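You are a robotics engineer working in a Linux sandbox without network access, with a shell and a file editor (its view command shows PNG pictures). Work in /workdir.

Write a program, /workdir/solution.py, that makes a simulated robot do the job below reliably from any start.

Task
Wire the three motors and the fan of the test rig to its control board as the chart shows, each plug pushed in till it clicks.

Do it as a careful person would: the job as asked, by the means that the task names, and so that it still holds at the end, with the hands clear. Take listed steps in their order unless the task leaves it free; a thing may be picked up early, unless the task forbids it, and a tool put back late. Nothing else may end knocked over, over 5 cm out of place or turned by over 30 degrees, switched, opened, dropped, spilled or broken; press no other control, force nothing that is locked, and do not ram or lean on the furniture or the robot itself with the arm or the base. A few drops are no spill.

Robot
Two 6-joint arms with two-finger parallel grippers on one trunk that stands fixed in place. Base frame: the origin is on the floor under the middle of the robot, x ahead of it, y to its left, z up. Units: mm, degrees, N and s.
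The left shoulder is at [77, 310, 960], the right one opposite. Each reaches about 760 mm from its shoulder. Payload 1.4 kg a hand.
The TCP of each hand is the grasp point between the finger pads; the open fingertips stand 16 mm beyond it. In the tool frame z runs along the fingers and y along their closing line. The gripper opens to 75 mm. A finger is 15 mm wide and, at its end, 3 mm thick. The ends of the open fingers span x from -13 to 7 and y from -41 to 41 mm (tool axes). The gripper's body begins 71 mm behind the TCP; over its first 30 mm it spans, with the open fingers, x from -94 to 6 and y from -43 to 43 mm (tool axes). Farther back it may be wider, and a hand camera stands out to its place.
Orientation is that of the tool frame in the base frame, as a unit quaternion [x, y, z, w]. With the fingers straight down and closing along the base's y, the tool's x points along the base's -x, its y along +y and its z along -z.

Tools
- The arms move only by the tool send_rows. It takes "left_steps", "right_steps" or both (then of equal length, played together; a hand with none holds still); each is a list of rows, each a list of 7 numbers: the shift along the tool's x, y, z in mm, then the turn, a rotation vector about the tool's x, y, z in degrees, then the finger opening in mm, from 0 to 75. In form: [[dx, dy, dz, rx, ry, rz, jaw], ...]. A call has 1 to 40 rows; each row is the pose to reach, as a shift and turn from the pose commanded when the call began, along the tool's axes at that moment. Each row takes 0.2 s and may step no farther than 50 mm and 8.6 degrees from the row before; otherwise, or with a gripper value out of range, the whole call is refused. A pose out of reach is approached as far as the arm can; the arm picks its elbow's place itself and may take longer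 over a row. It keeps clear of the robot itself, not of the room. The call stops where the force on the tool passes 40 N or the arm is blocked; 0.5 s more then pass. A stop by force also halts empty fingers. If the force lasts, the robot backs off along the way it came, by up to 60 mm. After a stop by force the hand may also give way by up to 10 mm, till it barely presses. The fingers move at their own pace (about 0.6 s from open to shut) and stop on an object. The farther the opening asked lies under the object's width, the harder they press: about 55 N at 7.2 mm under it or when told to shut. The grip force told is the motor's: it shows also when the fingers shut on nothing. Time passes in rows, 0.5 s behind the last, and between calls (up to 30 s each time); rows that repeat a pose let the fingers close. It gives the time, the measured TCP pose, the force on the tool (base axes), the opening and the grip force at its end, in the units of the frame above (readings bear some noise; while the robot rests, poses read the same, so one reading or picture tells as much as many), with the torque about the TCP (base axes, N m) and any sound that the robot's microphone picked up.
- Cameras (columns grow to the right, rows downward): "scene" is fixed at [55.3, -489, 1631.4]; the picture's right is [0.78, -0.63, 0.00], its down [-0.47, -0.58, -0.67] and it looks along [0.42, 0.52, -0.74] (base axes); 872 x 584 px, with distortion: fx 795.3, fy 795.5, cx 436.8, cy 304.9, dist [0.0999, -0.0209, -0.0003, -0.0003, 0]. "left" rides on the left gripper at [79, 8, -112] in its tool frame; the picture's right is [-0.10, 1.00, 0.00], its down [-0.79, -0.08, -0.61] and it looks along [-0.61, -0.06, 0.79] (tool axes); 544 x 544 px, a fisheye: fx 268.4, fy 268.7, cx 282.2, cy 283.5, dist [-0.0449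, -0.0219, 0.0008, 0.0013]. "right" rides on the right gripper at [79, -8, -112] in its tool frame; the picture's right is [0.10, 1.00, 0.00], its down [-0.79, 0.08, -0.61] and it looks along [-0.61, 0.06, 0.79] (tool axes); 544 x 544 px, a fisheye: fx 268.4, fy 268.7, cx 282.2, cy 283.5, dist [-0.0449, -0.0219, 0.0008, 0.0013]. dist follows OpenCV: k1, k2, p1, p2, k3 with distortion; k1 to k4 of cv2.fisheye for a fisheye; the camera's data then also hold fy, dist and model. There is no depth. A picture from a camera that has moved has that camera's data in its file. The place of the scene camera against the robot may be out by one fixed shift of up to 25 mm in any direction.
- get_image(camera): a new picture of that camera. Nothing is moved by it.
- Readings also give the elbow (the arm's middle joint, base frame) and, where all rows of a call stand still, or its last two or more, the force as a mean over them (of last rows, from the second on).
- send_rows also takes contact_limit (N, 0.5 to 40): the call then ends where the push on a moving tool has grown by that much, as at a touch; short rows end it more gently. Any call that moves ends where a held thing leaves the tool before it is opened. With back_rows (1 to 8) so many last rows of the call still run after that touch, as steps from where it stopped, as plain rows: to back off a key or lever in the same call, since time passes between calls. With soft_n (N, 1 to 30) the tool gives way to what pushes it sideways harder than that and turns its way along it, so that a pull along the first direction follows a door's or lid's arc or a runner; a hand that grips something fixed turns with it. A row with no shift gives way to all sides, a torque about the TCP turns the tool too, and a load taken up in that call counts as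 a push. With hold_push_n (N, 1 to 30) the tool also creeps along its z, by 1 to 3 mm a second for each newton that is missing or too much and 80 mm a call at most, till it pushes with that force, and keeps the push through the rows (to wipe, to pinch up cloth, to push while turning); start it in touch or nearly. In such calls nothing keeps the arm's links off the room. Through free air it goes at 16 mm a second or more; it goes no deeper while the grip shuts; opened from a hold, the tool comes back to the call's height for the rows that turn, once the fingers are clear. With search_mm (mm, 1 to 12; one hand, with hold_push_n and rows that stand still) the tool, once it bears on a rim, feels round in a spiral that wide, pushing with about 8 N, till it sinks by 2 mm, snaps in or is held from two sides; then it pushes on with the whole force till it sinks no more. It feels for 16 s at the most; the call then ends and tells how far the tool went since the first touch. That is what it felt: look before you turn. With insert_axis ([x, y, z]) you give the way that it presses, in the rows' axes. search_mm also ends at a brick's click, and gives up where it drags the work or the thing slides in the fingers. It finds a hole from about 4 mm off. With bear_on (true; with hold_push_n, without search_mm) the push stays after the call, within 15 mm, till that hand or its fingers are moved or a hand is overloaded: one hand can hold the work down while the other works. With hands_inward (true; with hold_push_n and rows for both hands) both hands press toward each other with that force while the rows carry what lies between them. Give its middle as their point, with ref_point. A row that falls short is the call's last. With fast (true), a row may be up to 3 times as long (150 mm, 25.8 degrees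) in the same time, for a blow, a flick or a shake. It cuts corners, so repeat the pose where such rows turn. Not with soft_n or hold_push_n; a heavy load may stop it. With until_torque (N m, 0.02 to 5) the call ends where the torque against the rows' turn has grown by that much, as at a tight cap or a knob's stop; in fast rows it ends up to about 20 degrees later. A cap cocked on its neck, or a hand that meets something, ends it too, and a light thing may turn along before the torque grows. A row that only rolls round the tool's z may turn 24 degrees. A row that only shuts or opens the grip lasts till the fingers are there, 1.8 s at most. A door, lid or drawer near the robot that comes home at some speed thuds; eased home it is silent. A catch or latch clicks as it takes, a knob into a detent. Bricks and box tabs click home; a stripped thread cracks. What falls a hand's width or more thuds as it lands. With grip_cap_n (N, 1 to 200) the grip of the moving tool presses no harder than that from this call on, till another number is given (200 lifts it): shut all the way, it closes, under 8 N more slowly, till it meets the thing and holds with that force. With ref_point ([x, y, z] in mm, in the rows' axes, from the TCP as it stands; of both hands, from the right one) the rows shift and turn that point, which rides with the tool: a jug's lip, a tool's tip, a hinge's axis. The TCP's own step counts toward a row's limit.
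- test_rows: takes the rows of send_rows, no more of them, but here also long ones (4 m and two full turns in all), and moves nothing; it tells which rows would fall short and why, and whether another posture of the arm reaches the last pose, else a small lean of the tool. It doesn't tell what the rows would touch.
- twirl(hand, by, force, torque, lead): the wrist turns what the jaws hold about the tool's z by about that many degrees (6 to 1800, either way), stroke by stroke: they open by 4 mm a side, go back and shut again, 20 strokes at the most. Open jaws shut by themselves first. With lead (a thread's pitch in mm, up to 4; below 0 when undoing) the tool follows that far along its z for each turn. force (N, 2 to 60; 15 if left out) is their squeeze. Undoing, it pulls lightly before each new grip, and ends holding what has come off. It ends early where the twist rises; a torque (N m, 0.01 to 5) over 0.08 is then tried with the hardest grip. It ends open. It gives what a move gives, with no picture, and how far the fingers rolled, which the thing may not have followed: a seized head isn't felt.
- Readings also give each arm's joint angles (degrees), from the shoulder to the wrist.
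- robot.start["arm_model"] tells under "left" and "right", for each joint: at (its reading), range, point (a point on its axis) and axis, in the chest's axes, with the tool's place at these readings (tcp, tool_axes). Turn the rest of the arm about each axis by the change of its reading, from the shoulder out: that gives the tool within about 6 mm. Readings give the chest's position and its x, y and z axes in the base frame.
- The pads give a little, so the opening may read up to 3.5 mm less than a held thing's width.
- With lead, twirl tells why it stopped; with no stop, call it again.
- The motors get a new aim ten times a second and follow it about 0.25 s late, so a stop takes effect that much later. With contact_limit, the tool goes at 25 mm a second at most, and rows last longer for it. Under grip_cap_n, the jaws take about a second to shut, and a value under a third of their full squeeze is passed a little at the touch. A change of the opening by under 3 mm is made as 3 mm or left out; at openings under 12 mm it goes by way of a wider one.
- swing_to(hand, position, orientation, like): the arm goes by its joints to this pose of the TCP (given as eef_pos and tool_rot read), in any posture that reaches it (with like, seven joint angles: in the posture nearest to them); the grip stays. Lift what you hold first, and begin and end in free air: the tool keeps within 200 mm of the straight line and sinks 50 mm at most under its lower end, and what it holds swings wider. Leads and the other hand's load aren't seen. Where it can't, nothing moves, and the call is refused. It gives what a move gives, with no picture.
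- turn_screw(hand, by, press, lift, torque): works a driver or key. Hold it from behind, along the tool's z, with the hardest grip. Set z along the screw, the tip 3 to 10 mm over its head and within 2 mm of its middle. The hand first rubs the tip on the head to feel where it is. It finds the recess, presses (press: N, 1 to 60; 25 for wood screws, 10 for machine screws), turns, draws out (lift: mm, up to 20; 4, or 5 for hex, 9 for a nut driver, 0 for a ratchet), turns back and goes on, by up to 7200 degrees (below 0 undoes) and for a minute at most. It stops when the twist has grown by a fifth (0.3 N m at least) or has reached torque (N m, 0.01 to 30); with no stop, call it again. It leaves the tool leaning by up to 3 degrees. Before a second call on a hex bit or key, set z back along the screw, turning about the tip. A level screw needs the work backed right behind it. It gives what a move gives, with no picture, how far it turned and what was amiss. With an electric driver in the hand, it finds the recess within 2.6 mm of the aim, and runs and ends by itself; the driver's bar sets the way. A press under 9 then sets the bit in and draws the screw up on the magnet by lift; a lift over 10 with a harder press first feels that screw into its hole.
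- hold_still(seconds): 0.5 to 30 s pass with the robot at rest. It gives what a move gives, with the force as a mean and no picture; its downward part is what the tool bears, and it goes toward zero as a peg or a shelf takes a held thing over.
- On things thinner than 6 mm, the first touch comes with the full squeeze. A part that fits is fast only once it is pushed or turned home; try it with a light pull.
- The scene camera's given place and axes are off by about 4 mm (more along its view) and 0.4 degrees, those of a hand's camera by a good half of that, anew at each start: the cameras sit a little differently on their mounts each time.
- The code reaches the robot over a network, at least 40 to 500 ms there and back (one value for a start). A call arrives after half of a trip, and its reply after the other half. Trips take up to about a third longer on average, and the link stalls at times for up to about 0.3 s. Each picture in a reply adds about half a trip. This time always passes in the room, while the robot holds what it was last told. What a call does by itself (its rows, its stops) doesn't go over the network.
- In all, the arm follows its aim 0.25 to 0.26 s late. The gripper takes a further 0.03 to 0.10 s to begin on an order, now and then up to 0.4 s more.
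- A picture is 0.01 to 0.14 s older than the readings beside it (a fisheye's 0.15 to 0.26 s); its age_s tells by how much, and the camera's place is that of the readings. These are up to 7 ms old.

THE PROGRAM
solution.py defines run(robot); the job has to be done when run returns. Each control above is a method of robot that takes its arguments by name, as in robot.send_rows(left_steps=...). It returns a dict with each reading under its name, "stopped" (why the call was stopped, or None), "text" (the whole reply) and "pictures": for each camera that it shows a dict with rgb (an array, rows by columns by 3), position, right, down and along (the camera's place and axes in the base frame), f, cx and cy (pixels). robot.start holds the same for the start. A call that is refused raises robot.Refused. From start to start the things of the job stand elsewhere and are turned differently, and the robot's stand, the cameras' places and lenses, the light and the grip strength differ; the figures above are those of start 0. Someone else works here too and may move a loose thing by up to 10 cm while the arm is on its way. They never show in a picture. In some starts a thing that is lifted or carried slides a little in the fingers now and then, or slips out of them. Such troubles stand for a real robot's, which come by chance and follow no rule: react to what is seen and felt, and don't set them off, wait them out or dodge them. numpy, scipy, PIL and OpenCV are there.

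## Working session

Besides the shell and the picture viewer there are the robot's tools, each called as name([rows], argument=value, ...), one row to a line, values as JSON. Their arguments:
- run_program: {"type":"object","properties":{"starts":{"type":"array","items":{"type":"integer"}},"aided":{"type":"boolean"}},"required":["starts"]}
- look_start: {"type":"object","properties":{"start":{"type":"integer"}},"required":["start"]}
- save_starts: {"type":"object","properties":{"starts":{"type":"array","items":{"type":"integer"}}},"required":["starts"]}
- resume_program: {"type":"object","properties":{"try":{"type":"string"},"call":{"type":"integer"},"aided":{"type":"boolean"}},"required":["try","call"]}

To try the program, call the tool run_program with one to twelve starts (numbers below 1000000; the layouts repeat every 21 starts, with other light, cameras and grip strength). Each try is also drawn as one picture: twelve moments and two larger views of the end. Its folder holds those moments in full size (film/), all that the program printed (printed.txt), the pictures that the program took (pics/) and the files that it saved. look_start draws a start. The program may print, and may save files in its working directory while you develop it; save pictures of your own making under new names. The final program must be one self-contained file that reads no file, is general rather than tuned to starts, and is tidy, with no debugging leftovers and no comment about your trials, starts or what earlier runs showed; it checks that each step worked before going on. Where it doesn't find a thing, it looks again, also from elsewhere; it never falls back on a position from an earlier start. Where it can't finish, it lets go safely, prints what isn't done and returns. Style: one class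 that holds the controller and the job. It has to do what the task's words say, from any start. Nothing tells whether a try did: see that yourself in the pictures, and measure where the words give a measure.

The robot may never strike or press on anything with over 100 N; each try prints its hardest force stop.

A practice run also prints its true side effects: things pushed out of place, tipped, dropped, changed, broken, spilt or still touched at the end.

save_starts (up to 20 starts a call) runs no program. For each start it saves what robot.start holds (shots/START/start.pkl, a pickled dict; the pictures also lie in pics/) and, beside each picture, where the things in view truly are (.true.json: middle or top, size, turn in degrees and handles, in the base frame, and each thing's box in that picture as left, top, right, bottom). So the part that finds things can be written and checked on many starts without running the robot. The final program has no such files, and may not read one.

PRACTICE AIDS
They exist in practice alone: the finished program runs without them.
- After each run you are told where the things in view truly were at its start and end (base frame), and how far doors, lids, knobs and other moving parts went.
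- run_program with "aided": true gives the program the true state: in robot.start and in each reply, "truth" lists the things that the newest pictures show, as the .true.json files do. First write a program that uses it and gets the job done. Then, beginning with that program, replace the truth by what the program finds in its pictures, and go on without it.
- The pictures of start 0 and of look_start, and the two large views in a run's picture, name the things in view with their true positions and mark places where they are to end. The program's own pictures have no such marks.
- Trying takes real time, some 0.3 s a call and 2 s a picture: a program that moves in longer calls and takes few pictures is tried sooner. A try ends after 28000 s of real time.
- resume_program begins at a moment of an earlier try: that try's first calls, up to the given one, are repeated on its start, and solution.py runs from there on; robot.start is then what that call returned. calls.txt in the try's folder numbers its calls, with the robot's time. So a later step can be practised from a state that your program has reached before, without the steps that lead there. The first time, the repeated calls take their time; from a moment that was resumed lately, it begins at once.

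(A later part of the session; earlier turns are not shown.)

View /workdir/view/end112.png

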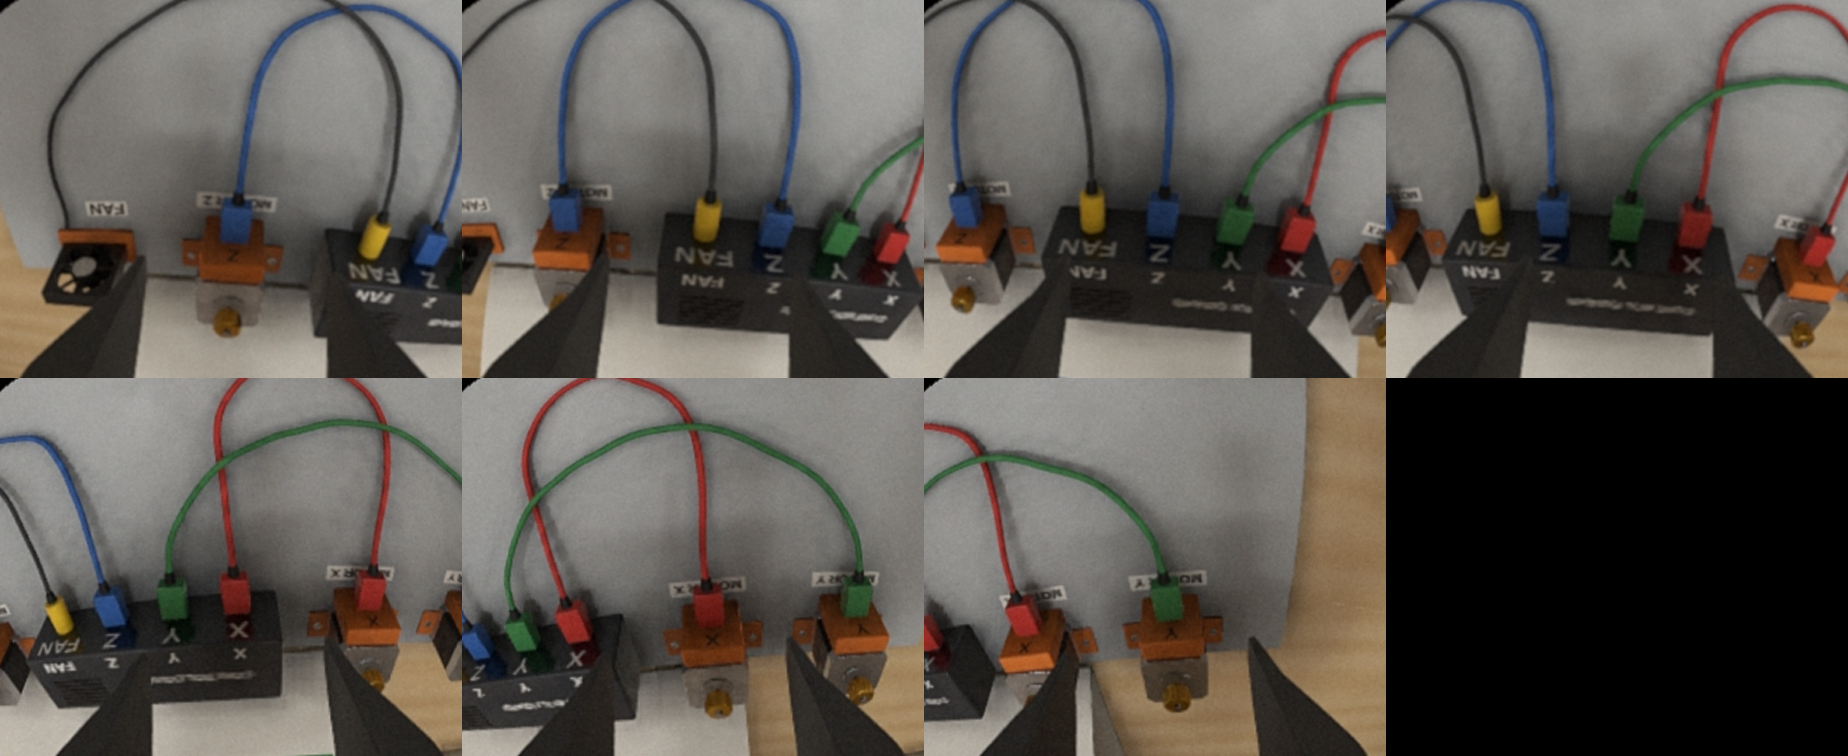

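run_program(starts=[118,119,120,5003,12345,77777,204816,333331,500009,654321,808080,999983])

```text
start 118: the program ran to its end; ended at 372 s after 278 calls; force stops 0; side effects: none; picture: runs/044_start118/film.png
truly, at the start (base frame, mm): green lead middle [331.0, 338.0, 757.0]; green plug middle [427.0, 388.0, 760.0], turned -90.0 degrees; green plug middle [428.0, 288.0, 760.0], turned -90.0 degrees; red lead middle [332.0, 182.0, 757.0]; red plug middle [428.0, 233.0, 760.0], turned -90.0 degrees; red plug middle [429.0, 133.0, 760.0], turned -90.0 degrees; blue lead middle [334.0, 28.0, 757.0]; blue plug middle [430.0, 78.0, 760.0], turned -90.0 degrees; blue plug middle [431.0, -22.0, 760.0], turned -90.0 degrees; fan lead middle [374.0, -157.0, 756.0]; yellow plug middle [431.0, -97.0, 761.0], turned -90.0 degrees; test rig middle [417.0, 103.0, 782.0], turned -90.0 degrees; wiring chart middle [690.0, 80.0, 873.0], turned -91.0 degrees
truly, at the end (base frame, mm): green lead middle [406.0, 236.0, 768.0]; green plug middle [487.0, 348.0, 776.0], turned -86.0 degrees; green plug middle [489.0, 126.0, 776.0], turned -93.0 degrees; red lead middle [392.0, 210.0, 763.0]; red plug middle [488.0, 254.0, 776.0], turned -91.0 degrees; red plug middle [489.0, 167.0, 776.0], turned -88.0 degrees; blue lead middle [396.0, 17.0, 764.0]; blue plug middle [490.0, 83.0, 776.0], turned -88.0 degrees; blue plug middle [491.0, -46.0, 776.0], turned -90.0 degrees; fan lead middle [405.0, -69.0, 760.0]; yellow plug middle [490.0, 41.0, 776.0], turned -89.0 degrees; test rig middle [417.0, 103.0, 782.0], turned -90.0 degrees

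start 119: the program ran to its end; ended at 333 s after 268 calls; force stops 0; side effects: none; picture: runs/044_start119/film.png
truly, at the start (base frame, mm): green lead middle [337.0, 244.0, 757.0]; green plug middle [436.0, 290.0, 760.0], turned -92.0 degrees; green plug middle [432.0, 190.0, 760.0], turned -92.0 degrees; red lead middle [331.0, 89.0, 757.0]; red plug middle [430.0, 136.0, 760.0], turned -92.0 degrees; red plug middle [426.0, 36.0, 760.0], turned -92.0 degrees; blue lead middle [326.0, -65.0, 757.0]; blue plug middle [424.0, -19.0, 760.0], turned -92.0 degrees; blue plug middle [420.0, -119.0, 760.0], turned -92.0 degrees; fan lead middle [357.0, -252.0, 756.0]; yellow plug middle [418.0, -194.0, 761.0], turned -92.0 degrees; test rig middle [412.0, 6.0, 782.0], turned -92.0 degrees; wiring chart middle [697.0, -10.0, 873.0], turned -92.0 degrees
truly, at the end (base frame, mm): green lead middle [409.0, 140.0, 768.0]; green plug middle [494.0, 248.0, 776.0], turned -90.0 degrees; green plug middle [486.0, 25.0, 776.0], turned -95.0 degrees; red lead middle [392.0, 114.0, 763.0]; red plug middle [491.0, 153.0, 776.0], turned -93.0 degrees; red plug middle [487.0, 66.0, 776.0], turned -91.0 degrees; blue lead middle [387.0, -78.0, 764.0]; blue plug middle [483.0, -18.0, 776.0], turned -91.0 degrees; blue plug middle [479.0, -146.0, 776.0], turned -93.0 degrees; fan lead middle [392.0, -166.0, 760.0]; yellow plug middle [483.0, -60.0, 776.0], turned -92.0 degrees; test rig middle [412.0, 6.0, 782.0], turned -92.0 degrees

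start 120: the program ran to its end; ended at 401 s after 270 calls; force stops 0; side effects: none; picture: runs/044_start120/film.png
truly, at the start (base frame, mm): green lead middle [325.0, 50.0, 757.0]; green plug middle [423.0, 98.0, 760.0], turned -91.0 degrees; green plug middle [421.0, -2.0, 760.0], turned -91.0 degrees; red lead middle [322.0, -105.0, 757.0]; red plug middle [420.0, -57.0, 760.0], turned -91.0 degrees; red plug middle [418.0, -157.0, 760.0], turned -91.0 degrees; blue lead middle [319.0, -260.0, 757.0]; blue plug middle [416.0, -212.0, 760.0], turned -91.0 degrees; blue plug middle [414.0, -312.0, 760.0], turned -91.0 degrees; fan lead middle [354.0, -445.0, 756.0]; yellow plug middle [413.0, -387.0, 761.0], turned -91.0 degrees; test rig middle [404.0, -187.0, 782.0], turned -91.0 degrees; wiring chart middle [690.0, -230.0, 873.0], turned -90.0 degrees
truly, at the end (base frame, mm): green lead middle [398.0, -54.0, 768.0]; green plug middle [482.0, 56.0, 776.0], turned -88.0 degrees; green plug middle [477.0, -166.0, 776.0], turned -95.0 degrees; red lead middle [382.0, -78.0, 763.0]; red plug middle [479.0, -37.0, 776.0], turned -93.0 degrees; red plug middle [478.0, -125.0, 776.0], turned -91.0 degrees; blue lead middle [381.0, -272.0, 764.0]; blue plug middle [476.0, -209.0, 776.0], turned -90.0 degrees; blue plug middle [473.0, -338.0, 776.0], turned -92.0 degrees; fan lead middle [387.0, -359.0, 760.0]; yellow plug middle [476.0, -251.0, 776.0], turned -91.0 degrees; test rig middle [404.0, -187.0, 782.0], turned -91.0 degrees; wiring chart middle [690.0, -230.0, 873.0], turned -90.0 degrees

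start 5003: the program ran to its end; ended at 378 s after 278 calls; force stops 0; side effects: none; picture: runs/044_start5003/film.png
truly, at the start (base frame, mm): green lead middle [317.0, 142.0, 757.0]; green plug middle [413.0, 192.0, 760.0], turned -90.0 degrees; green plug middle [414.0, 92.0, 760.0], turned -90.0 degrees; red lead middle [317.0, -13.0, 757.0]; red plug middle [414.0, 37.0, 760.0], turned -90.0 degrees; red plug middle [414.0, -63.0, 760.0], turned -90.0 degrees; blue lead middle [318.0, -168.0, 757.0]; blue plug middle [415.0, -118.0, 760.0], turned -90.0 degrees; blue plug middle [415.0, -218.0, 760.0], turned -90.0 degrees; fan lead middle [357.0, -352.0, 756.0]; yellow plug middle [415.0, -293.0, 761.0], turned -90.0 degrees; test rig middle [402.0, -93.0, 782.0], turned -90.0 degrees; wiring chart middle [700.0, -99.0, 873.0], turned -89.0 degrees
truly, at the end (base frame, mm): green lead middle [393.0, 39.0, 768.0]; green plug middle [473.0, 152.0, 776.0], turned -86.0 degrees; green plug middle [474.0, -71.0, 776.0], turned -92.0 degrees; red lead middle [378.0, 15.0, 764.0]; red plug middle [474.0, 58.0, 776.0], turned -91.0 degrees; red plug middle [474.0, -29.0, 776.0], turned -89.0 degrees; blue lead middle [380.0, -178.0, 764.0]; blue plug middle [475.0, -114.0, 776.0], turned -89.0 degrees; blue plug middle [475.0, -242.0, 776.0], turned -90.0 degrees; fan lead middle [388.0, -264.0, 760.0]; yellow plug middle [475.0, -156.0, 776.0], turned -90.0 degrees; test rig middle [402.0, -93.0, 782.0], turned -90.0 degrees

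start 12345: the program ran to its end; ended at 368 s after 278 calls; force stops 0; side effects: none; picture: runs/044_start12345/film.png
truly, at the start (base frame, mm): green lead middle [296.0, 195.0, 757.0]; green plug middle [393.0, 244.0, 760.0], turned -91.0 degrees; green plug middle [392.0, 144.0, 760.0], turned -91.0 degrees; red lead middle [294.0, 40.0, 757.0]; red plug middle [391.0, 89.0, 760.0], turned -91.0 degrees; red plug middle [390.0, -11.0, 760.0], turned -91.0 degrees; blue lead middle [293.0, -115.0, 757.0]; blue plug middle [390.0, -66.0, 760.0], turned -91.0 degrees; blue plug middle [389.0, -166.0, 760.0], turned -91.0 degrees; fan lead middle [329.0, -300.0, 756.0]; yellow plug middle [388.0, -241.0, 761.0], turned -91.0 degrees; test rig middle [377.0, -41.0, 782.0], turned -91.0 degrees; wiring chart middle [640.0, -80.0, 873.0], turned -90.0 degrees
truly, at the end (base frame, mm): green lead middle [370.0, 92.0, 768.0]; green plug middle [452.0, 203.0, 776.0], turned -87.0 degrees; green plug middle [450.0, -20.0, 776.0], turned -94.0 degrees; red lead middle [355.0, 67.0, 764.0]; red plug middle [452.0, 108.0, 776.0], turned -92.0 degrees; red plug middle [451.0, 21.0, 776.0], turned -90.0 degrees; blue lead middle [354.0, -126.0, 764.0]; blue plug middle [450.0, -63.0, 776.0], turned -90.0 degrees; blue plug middle [448.0, -191.0, 776.0], turned -91.0 degrees; fan lead middle [361.0, -212.0, 759.0]; yellow plug middle [449.0, -105.0, 775.0], turned -91.0 degrees; test rig middle [377.0, -41.0, 782.0], turned -91.0 degrees; wiring chart middle [640.0, -80.0, 873.0], turned -90.0 degrees

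start 77777: the program ran to its end; ended at 366 s after 272 calls; force stops 0; side effects: none; picture: runs/044_start77777/film.png
truly, at the start (base frame, mm): green lead middle [337.0, 244.0, 757.0]; green plug middle [436.0, 290.0, 760.0], turned -92.0 degrees; green plug middle [432.0, 190.0, 760.0], turned -92.0 degrees; red lead middle [331.0, 89.0, 757.0]; red plug middle [430.0, 136.0, 760.0], turned -92.0 degrees; red plug middle [426.0, 36.0, 760.0], turned -92.0 degrees; blue lead middle [326.0, -65.0, 757.0]; blue plug middle [424.0, -19.0, 760.0], turned -92.0 degrees; blue plug middle [420.0, -119.0, 760.0], turned -92.0 degrees; fan lead middle [357.0, -252.0, 756.0]; yellow plug middle [418.0, -194.0, 761.0], turned -92.0 degrees; test rig middle [412.0, 6.0, 782.0], turned -92.0 degrees; wiring chart middle [697.0, -10.0, 873.0], turned -92.0 degrees
truly, at the end (base frame, mm): green lead middle [408.0, 140.0, 768.0]; green plug middle [494.0, 247.0, 776.0], turned -89.0 degrees; green plug middle [485.0, 25.0, 776.0], turned -96.0 degrees; red lead middle [392.0, 114.0, 763.0]; red plug middle [491.0, 154.0, 776.0], turned -93.0 degrees; red plug middle [486.0, 66.0, 776.0], turned -91.0 degrees; blue lead middle [388.0, -78.0, 764.0]; blue plug middle [484.0, -18.0, 776.0], turned -92.0 degrees; blue plug middle [480.0, -146.0, 776.0], turned -93.0 degrees; fan lead middle [392.0, -166.0, 759.0]; yellow plug middle [483.0, -60.0, 775.0], turned -92.0 degrees; test rig middle [412.0, 6.0, 782.0], turned -92.0 degrees

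start 204816: the program ran to its end; ended at 353 s after 270 calls; force stops 0; side effects: none; picture: runs/044_start204816/film.png
truly, at the start (base frame, mm): green lead middle [301.0, 95.0, 757.0]; green plug middle [398.0, 145.0, 760.0], turned -90.0 degrees; green plug middle [398.0, 45.0, 760.0], turned -90.0 degrees; red lead middle [301.0, -60.0, 757.0]; red plug middle [397.0, -10.0, 760.0], turned -90.0 degrees; red plug middle [397.0, -110.0, 760.0], turned -90.0 degrees; blue lead middle [301.0, -215.0, 757.0]; blue plug middle [397.0, -165.0, 760.0], turned -90.0 degrees; blue plug middle [397.0, -265.0, 760.0], turned -90.0 degrees; fan lead middle [339.0, -400.0, 756.0]; yellow plug middle [398.0, -340.0, 761.0], turned -90.0 degrees; test rig middle [384.0, -140.0, 782.0], turned -90.0 degrees; wiring chart middle [650.0, -176.0, 873.0], turned -89.0 degrees
truly, at the end (base frame, mm): green lead middle [376.0, -8.0, 768.0]; green plug middle [457.0, 104.0, 776.0], turned -86.0 degrees; green plug middle [457.0, -119.0, 776.0], turned -92.0 degrees; red lead middle [361.0, -33.0, 764.0]; red plug middle [458.0, 10.0, 776.0], turned -91.0 degrees; red plug middle [458.0, -77.0, 776.0], turned -90.0 degrees; blue lead middle [363.0, -225.0, 764.0]; blue plug middle [457.0, -161.0, 776.0], turned -89.0 degrees; blue plug middle [457.0, -290.0, 776.0], turned -92.0 degrees; fan lead middle [371.0, -312.0, 760.0]; yellow plug middle [458.0, -203.0, 776.0], turned -90.0 degrees; test rig middle [385.0, -140.0, 782.0], turned -90.0 degrees; wiring chart middle [650.0, -176.0, 873.0], turned -89.0 degrees

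start 333331: the program ran to its end; ended at 353 s after 278 calls; force stops 0; side effects: none; picture: runs/044_start333331/film.png
truly, at the start (base frame, mm): green lead middle [325.0, 94.0, 757.0]; green plug middle [422.0, 143.0, 760.0], turned -91.0 degrees; green plug middle [421.0, 43.0, 760.0], turned -91.0 degrees; red lead middle [323.0, -61.0, 757.0]; red plug middle [420.0, -12.0, 760.0], turned -91.0 degrees; red plug middle [419.0, -112.0, 760.0], turned -91.0 degrees; blue lead middle [321.0, -216.0, 757.0]; blue plug middle [418.0, -167.0, 760.0], turned -91.0 degrees; blue plug middle [417.0, -267.0, 760.0], turned -91.0 degrees; fan lead middle [358.0, -401.0, 756.0]; yellow plug middle [416.0, -342.0, 761.0], turned -91.0 degrees; test rig middle [406.0, -142.0, 782.0], turned -91.0 degrees; wiring chart middle [706.0, -170.0, 873.0], turned -90.0 degrees
truly, at the end (base frame, mm): green lead middle [398.0, -10.0, 768.0]; green plug middle [481.0, 101.0, 776.0], turned -87.0 degrees; green plug middle [479.0, -121.0, 776.0], turned -94.0 degrees; red lead middle [383.0, -34.0, 764.0]; red plug middle [480.0, 7.0, 776.0], turned -93.0 degrees; red plug middle [480.0, -80.0, 776.0], turned -91.0 degrees; blue lead middle [383.0, -227.0, 764.0]; blue plug middle [478.0, -164.0, 776.0], turned -90.0 degrees; blue plug middle [477.0, -293.0, 776.0], turned -91.0 degrees; fan lead middle [390.0, -314.0, 760.0]; yellow plug middle [478.0, -206.0, 776.0], turned -90.0 degrees; test rig middle [406.0, -142.0, 782.0], turned -91.0 degrees; wiring chart middle [706.0, -170.0, 873.0], turned -90.0 degrees

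start 500009: the program ran to its end; ended at 404 s after 308 calls; force stops 0; side effects: none; picture: runs/044_start500009/film.png
truly, at the start (base frame, mm): green lead middle [351.0, 145.0, 757.0]; green plug middle [448.0, 195.0, 760.0], turned -90.0 degrees; green plug middle [448.0, 95.0, 760.0], turned -90.0 degrees; red lead middle [351.0, -10.0, 757.0]; red plug middle [448.0, 40.0, 760.0], turned -90.0 degrees; red plug middle [447.0, -60.0, 760.0], turned -90.0 degrees; blue lead middle [351.0, -165.0, 757.0]; blue plug middle [447.0, -115.0, 760.0], turned -90.0 degrees; blue plug middle [447.0, -215.0, 760.0], turned -90.0 degrees; fan lead middle [389.0, -350.0, 756.0]; yellow plug middle [448.0, -290.0, 761.0], turned -90.0 degrees; test rig middle [434.0, -90.0, 782.0], turned -90.0 degrees; wiring chart middle [696.0, -115.0, 873.0], turned -90.0 degrees
truly, at the end (base frame, mm): green lead middle [427.0, 44.0, 768.0]; green plug middle [508.0, 154.0, 776.0], turned -88.0 degrees; green plug middle [507.0, -69.0, 776.0], turned -93.0 degrees; red lead middle [411.0, 17.0, 763.0]; red plug middle [508.0, 60.0, 776.0], turned -91.0 degrees; red plug middle [508.0, -27.0, 776.0], turned -90.0 degrees; blue lead middle [413.0, -176.0, 764.0]; blue plug middle [507.0, -111.0, 776.0], turned -89.0 degrees; blue plug middle [507.0, -240.0, 776.0], turned -91.0 degrees; fan lead middle [421.0, -263.0, 760.0]; yellow plug middle [508.0, -153.0, 776.0], turned -90.0 degrees; test rig middle [435.0, -90.0, 782.0], turned -90.0 degrees; wiring chart middle [696.0, -115.0, 873.0], turned -90.0 degrees
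board Y: the plug has slid in the fingers

start 654321: the program ran to its end; ended at 376 s after 272 calls; force stops 0; side effects: none; picture: runs/044_start654321/film.png
truly, at the start (base frame, mm): green lead middle [301.0, 95.0, 757.0]; green plug middle [398.0, 145.0, 760.0], turned -90.0 degrees; green plug middle [398.0, 45.0, 760.0], turned -90.0 degrees; red lead middle [301.0, -60.0, 757.0]; red plug middle [397.0, -10.0, 760.0], turned -90.0 degrees; red plug middle [397.0, -110.0, 760.0], turned -90.0 degrees; blue lead middle [301.0, -215.0, 757.0]; blue plug middle [397.0, -165.0, 760.0], turned -90.0 degrees; blue plug middle [397.0, -265.0, 760.0], turned -90.0 degrees; fan lead middle [339.0, -400.0, 756.0]; yellow plug middle [398.0, -340.0, 761.0], turned -90.0 degrees; test rig middle [384.0, -140.0, 782.0], turned -90.0 degrees; wiring chart middle [650.0, -176.0, 873.0], turned -89.0 degrees
truly, at the end (base frame, mm): green lead middle [376.0, -8.0, 768.0]; green plug middle [457.0, 104.0, 776.0], turned -87.0 degrees; green plug middle [457.0, -119.0, 776.0], turned -92.0 degrees; red lead middle [361.0, -33.0, 764.0]; red plug middle [458.0, 10.0, 776.0], turned -91.0 degrees; red plug middle [458.0, -77.0, 776.0], turned -90.0 degrees; blue lead middle [363.0, -225.0, 764.0]; blue plug middle [457.0, -162.0, 776.0], turned -89.0 degrees; blue plug middle [457.0, -290.0, 776.0], turned -92.0 degrees; fan lead middle [371.0, -312.0, 760.0]; yellow plug middle [458.0, -203.0, 776.0], turned -90.0 degrees; test rig middle [385.0, -140.0, 782.0], turned -90.0 degrees; wiring chart middle [650.0, -176.0, 873.0], turned -89.0 degrees

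start 808080: the program ran to its end; ended at 408 s after 276 calls; force stops 0; side effects: none; picture: runs/044_start808080/film.png
truly, at the start (base frame, mm): green lead middle [380.0, 198.0, 757.0]; green plug middle [478.0, 246.0, 760.0], turned -91.0 degrees; green plug middle [475.0, 146.0, 760.0], turned -91.0 degrees; red lead middle [376.0, 43.0, 757.0]; red plug middle [474.0, 91.0, 760.0], turned -91.0 degrees; red plug middle [472.0, -9.0, 760.0], turned -91.0 degrees; blue lead middle [372.0, -111.0, 757.0]; blue plug middle [470.0, -64.0, 760.0], turned -91.0 degrees; blue plug middle [468.0, -164.0, 760.0], turned -91.0 degrees; fan lead middle [406.0, -297.0, 756.0]; yellow plug middle [466.0, -239.0, 761.0], turned -91.0 degrees
truly, at the end (base frame, mm): green lead middle [453.0, 96.0, 768.0]; green plug middle [537.0, 204.0, 776.0], turned -89.0 degrees; green plug middle [530.0, -19.0, 776.0], turned -95.0 degrees; red lead middle [437.0, 69.0, 763.0]; red plug middle [534.0, 110.0, 776.0], turned -93.0 degrees; red plug middle [532.0, 22.0, 776.0], turned -91.0 degrees; blue lead middle [434.0, -124.0, 764.0]; blue plug middle [530.0, -62.0, 776.0], turned -91.0 degrees; blue plug middle [527.0, -190.0, 776.0], turned -92.0 degrees; fan lead middle [440.0, -211.0, 760.0]; yellow plug middle [530.0, -104.0, 776.0], turned -91.0 degrees; test rig middle [458.0, -39.0, 782.0], turned -91.0 degrees

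start 999983: the program ran to its end; ended at 388 s after 283 calls; force stops 0; side effects: none; picture: runs/044_start999983/film.png
truly, at the start (base frame, mm): green lead middle [317.0, 142.0, 757.0]; green plug middle [413.0, 192.0, 760.0], turned -90.0 degrees; green plug middle [414.0, 92.0, 760.0], turned -90.0 degrees; red lead middle [317.0, -13.0, 757.0]; red plug middle [414.0, 37.0, 760.0], turned -90.0 degrees; red plug middle [414.0, -63.0, 760.0], turned -90.0 degrees; blue lead middle [318.0, -168.0, 757.0]; blue plug middle [415.0, -118.0, 760.0], turned -90.0 degrees; blue plug middle [415.0, -218.0, 760.0], turned -90.0 degrees; fan lead middle [357.0, -352.0, 756.0]; yellow plug middle [415.0, -293.0, 761.0], turned -90.0 degrees; test rig middle [402.0, -93.0, 782.0], turned -90.0 degrees
truly, at the end (base frame, mm): green lead middle [393.0, 40.0, 769.0]; green plug middle [474.0, 152.0, 776.0], turned -87.0 degrees; green plug middle [474.0, -71.0, 776.0], turned -92.0 degrees; red lead middle [377.0, 14.0, 764.0]; red plug middle [474.0, 58.0, 776.0], turned -91.0 degrees; red plug middle [474.0, -30.0, 776.0], turned -89.0 degrees; blue lead middle [380.0, -178.0, 764.0]; blue plug middle [475.0, -114.0, 776.0], turned -89.0 degrees; blue plug middle [474.0, -242.0, 776.0], turned -91.0 degrees; fan lead middle [389.0, -264.0, 760.0]; yellow plug middle [475.0, -156.0, 776.0], turned -90.0 degrees; test rig middle [402.0, -93.0, 782.0], turned -90.0 degrees
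```

```bash
cd /workdir && ls runs/044_start500009/pics/*.png | sed 's/.*\///' | tr '\n' ' '; echo; cmp solution.py runs/044_start500009/solution.py && echo same; python - <<'E'
import cv2,glob,numpy as np,os
fs=sorted(glob.glob('runs/044_start500009/pics/*.png'))
fs=[f for f in fs if 125<=int(os.path.basename(f)[:3])<=200]
ims=[]
for f in fs[:32]:
    im=cv2.resize(cv2.imread(f)[130:340,170:390],(230,220),interpolation=cv2.INTER_CUBIC)
    cv2.putText(im,os.path.basename(f)[:5],(3,16),0,.55,(0,255,255),2); ims.append(im)
while len(ims)%8: ims.append(np.zeros_like(ims[0]))
cv2.imwrite('view/slide.png',np.vstack([np.hstack(ims[i:i+8]) for i in range(0,len(ims),8)]))
E
```

```text
000_left.png 000_right.png 000_scene.png 003_left.png 004_right.png 007_left.png 009_left.png 011_left.png 014_left.png 016_left.png 018_left.png 022_left.png 024_left.png 026_left.png 029_left.png 031_left.png 035_left.png 041_left.png 046_left.png 051_right.png 054_right.png 056_right.png 058_right.png 061_right.png 063_right.png 066_right.png 069_right.png 071_right.png 073_right.png 076_right.png 080_right.png 089_right.png 094_right.png 099_left.png 101_left.png 104_left.png 106_left.png 108_left.png 110_left.png 114_left.png 116_left.png 118_left.png 121_left.png 123_left.png 127_left.png 134_left.png 138_left.png 143_right.png 147_left.png 149_left.png 151_left.png 153_left.png 156_left.png 159_left.png 161_left.png 162_left.png 164_left.png 176_right.png 179_left.png 182_left.png 184_left.png 186_left.png 188_left.png 191_left.png 193_left.png 196_left.png 198_left.png 200_left.png 203_left.png 210_left.png 217_right.png 219_right.png 221_right.png 224_right.png 226_right.png 228_right.png 230_right.png 233_right.png 235_right.png 237_right.png 240_right.png 242_right.png 245_right.png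 251_right.png 255_right.png 257_right.png 259_right.png 261_right.png 264_right.png 266_right.png 268_right.png 271_right.png 273_right.png 275_right.png 277_right.png 279_right.png 283_right.png 288_right.png 292_right.png 295_right.png 297_right.png 299_right.png 301_right.png 303_right.png 305_right.png 308_right.png 310_right.png 312_right.png 315_right.png 317_right.png 320_right.png 324_right.png 329_right.png 331_right.png 333_right.png 335_right.png 337_right.png 339_right.png 343_left.png 345_left.png 
same
```

View /workdir/view/slide.png

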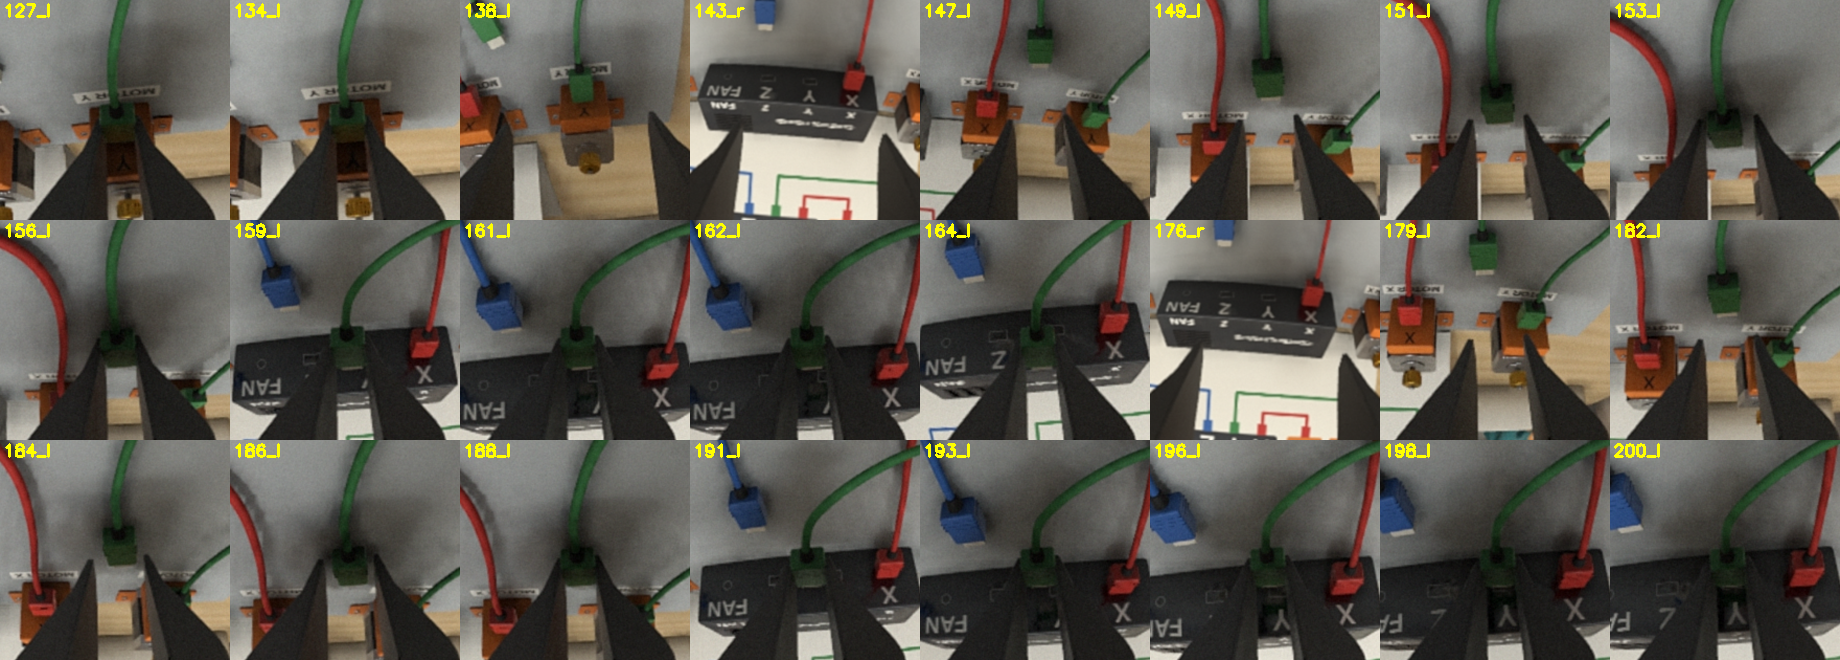

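```bash
cd /workdir && python - <<'E'
import cv2,numpy as np
ims=[]
for n in (156,159,161,162,164):
    im=cv2.imread(f'runs/044_start500009/pics/{n}_left.png')[220:290,255:310].astype(np.float32)
    im=cv2.resize(np.clip(im*2.2,0,255).astype(np.uint8),None,fx=6,fy=6,interpolation=cv2.INTER_CUBIC)
    for y in range(0,420,60): cv2.line(im,(0,y),(25,y),(0,255,255),1)
    cv2.putText(im,str(n),(260,20),0,.7,(0,255,255),2); ims.append(im)
cv2.imwrite('view/slide2.png',np.hstack(ims))
E
grep -n "#" solution.py | grep -v '^\d*:"""' | cut -c1-150
```

```text
18:# The chart: each lead with its sockets, from left to right.
22:# The rig's dimensions.
24:PLATE = (143, 329, 4)  # half its depth, half its width, its thickness
28:BOARD_LETTERS = [  # strokes of X, Y, Z and FAN on the board's face: y, z to y, z
33:PLUG_Z = 22.1  # the height of a plug's axis in its socket
34:NOSE = 10.8  # how far a plug's nose stands out of its body
35:ASKEW = 60  # a plug that points farther away from the sockets than this is turned first (degrees)
36:GAP_HOME = 6.5  # a plug that has clicked in shows less gap than this between its body and the socket's face
38:# How much of red, green and blue shows each material against its surroundings.
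43:# Each plug's hue, how far that may be off, and its least saturation.
46:SEARCH_X = 420  # the middle of the arms' reach, round which the rig is sought
47:JOINT_STIFFNESS = np.array([80, 80, 80, 80, 10, 10, 10.0])  # N m / rad
370:        self.rig = frame((SEARCH_X, 0, PLATE_HEIGHT))  # till the rig is seen, this only says where to look for it
371:        self.aim = {hand: self.reading(hand) for hand in HANDS}  # the poses last commanded
372:        self.jaw = {hand: self.gap(hand) for hand in HANDS}  # the openings last commanded
375:        self.sightings = {hand: [] for hand in HANDS}  # pairs of a hand's reading and its true pose
376:        self.offset = {hand: np.zeros(3) for hand in HANDS}  # how far its reading is off
377:        self.twist = {hand: np.eye(4) for hand in HANDS}  # and how that is turned
378:        self.working = None  # the hand that is over the rig
379:        self.held = None  # the pose of the plug in that hand
380:        self.grip = None  # how that hand was meant to hold it
381:        self.taken_from = None  # where that plug lay
382:        self.target = None  # the socket that is being wired
383:        self.clicked = False  # whether a click was heard since its plug was last taken
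384:        self.latched = set()  # the sockets whose plug has clicked in
385:        self.plugged = []  # the sockets that were seen with their plug home
388:    # Readings and moves
486:    # Seeing the rig
590:    # Seeing the plugs
680:        view = dict(view, colours=view["picture"])  # only brightness tells a plug from its mirror image in the board
708:    # Taking and laying down plugs
772:            tail = slide if slide > 1.4 else 0  # the cable held the plug's rear end off the plate
806:                spots = spots[abs(spots[:, 1] - SOCKET_Y[name]) > 33]  # clear of the lead that hangs from it
825:    # Pushing plugs in
953:            self.rig_slides = False  # the rig can't be held there, so the next try is with one hand
973:            round_plug = colour == "yellow"  # it tilts in the fingers if it is borne down on
981:    # The job
grep: warning: stray \ before d
```

View /workdir/view/slide2.png

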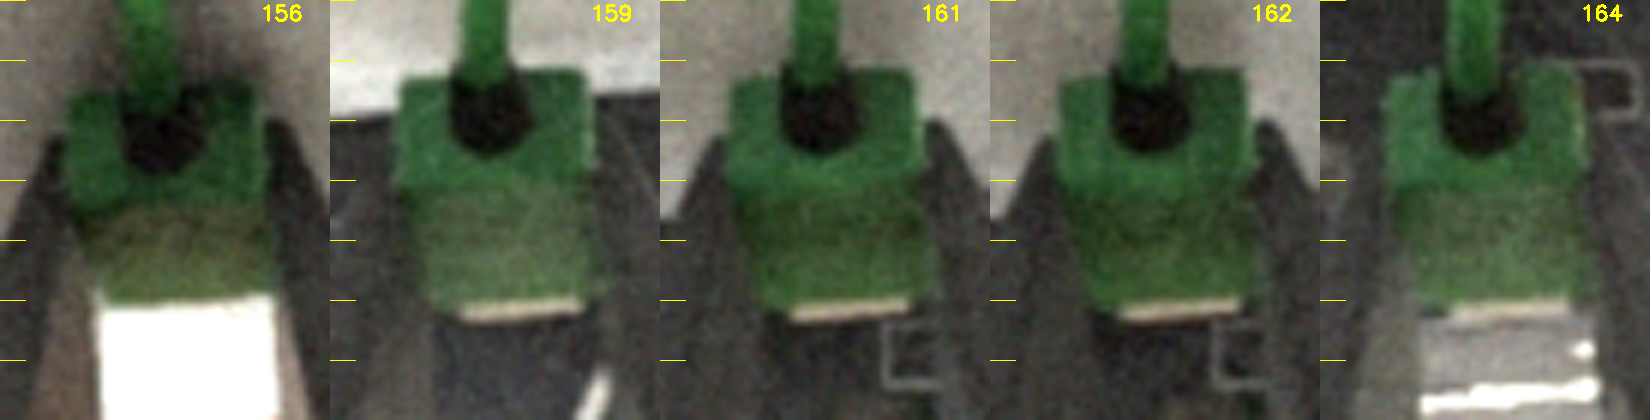

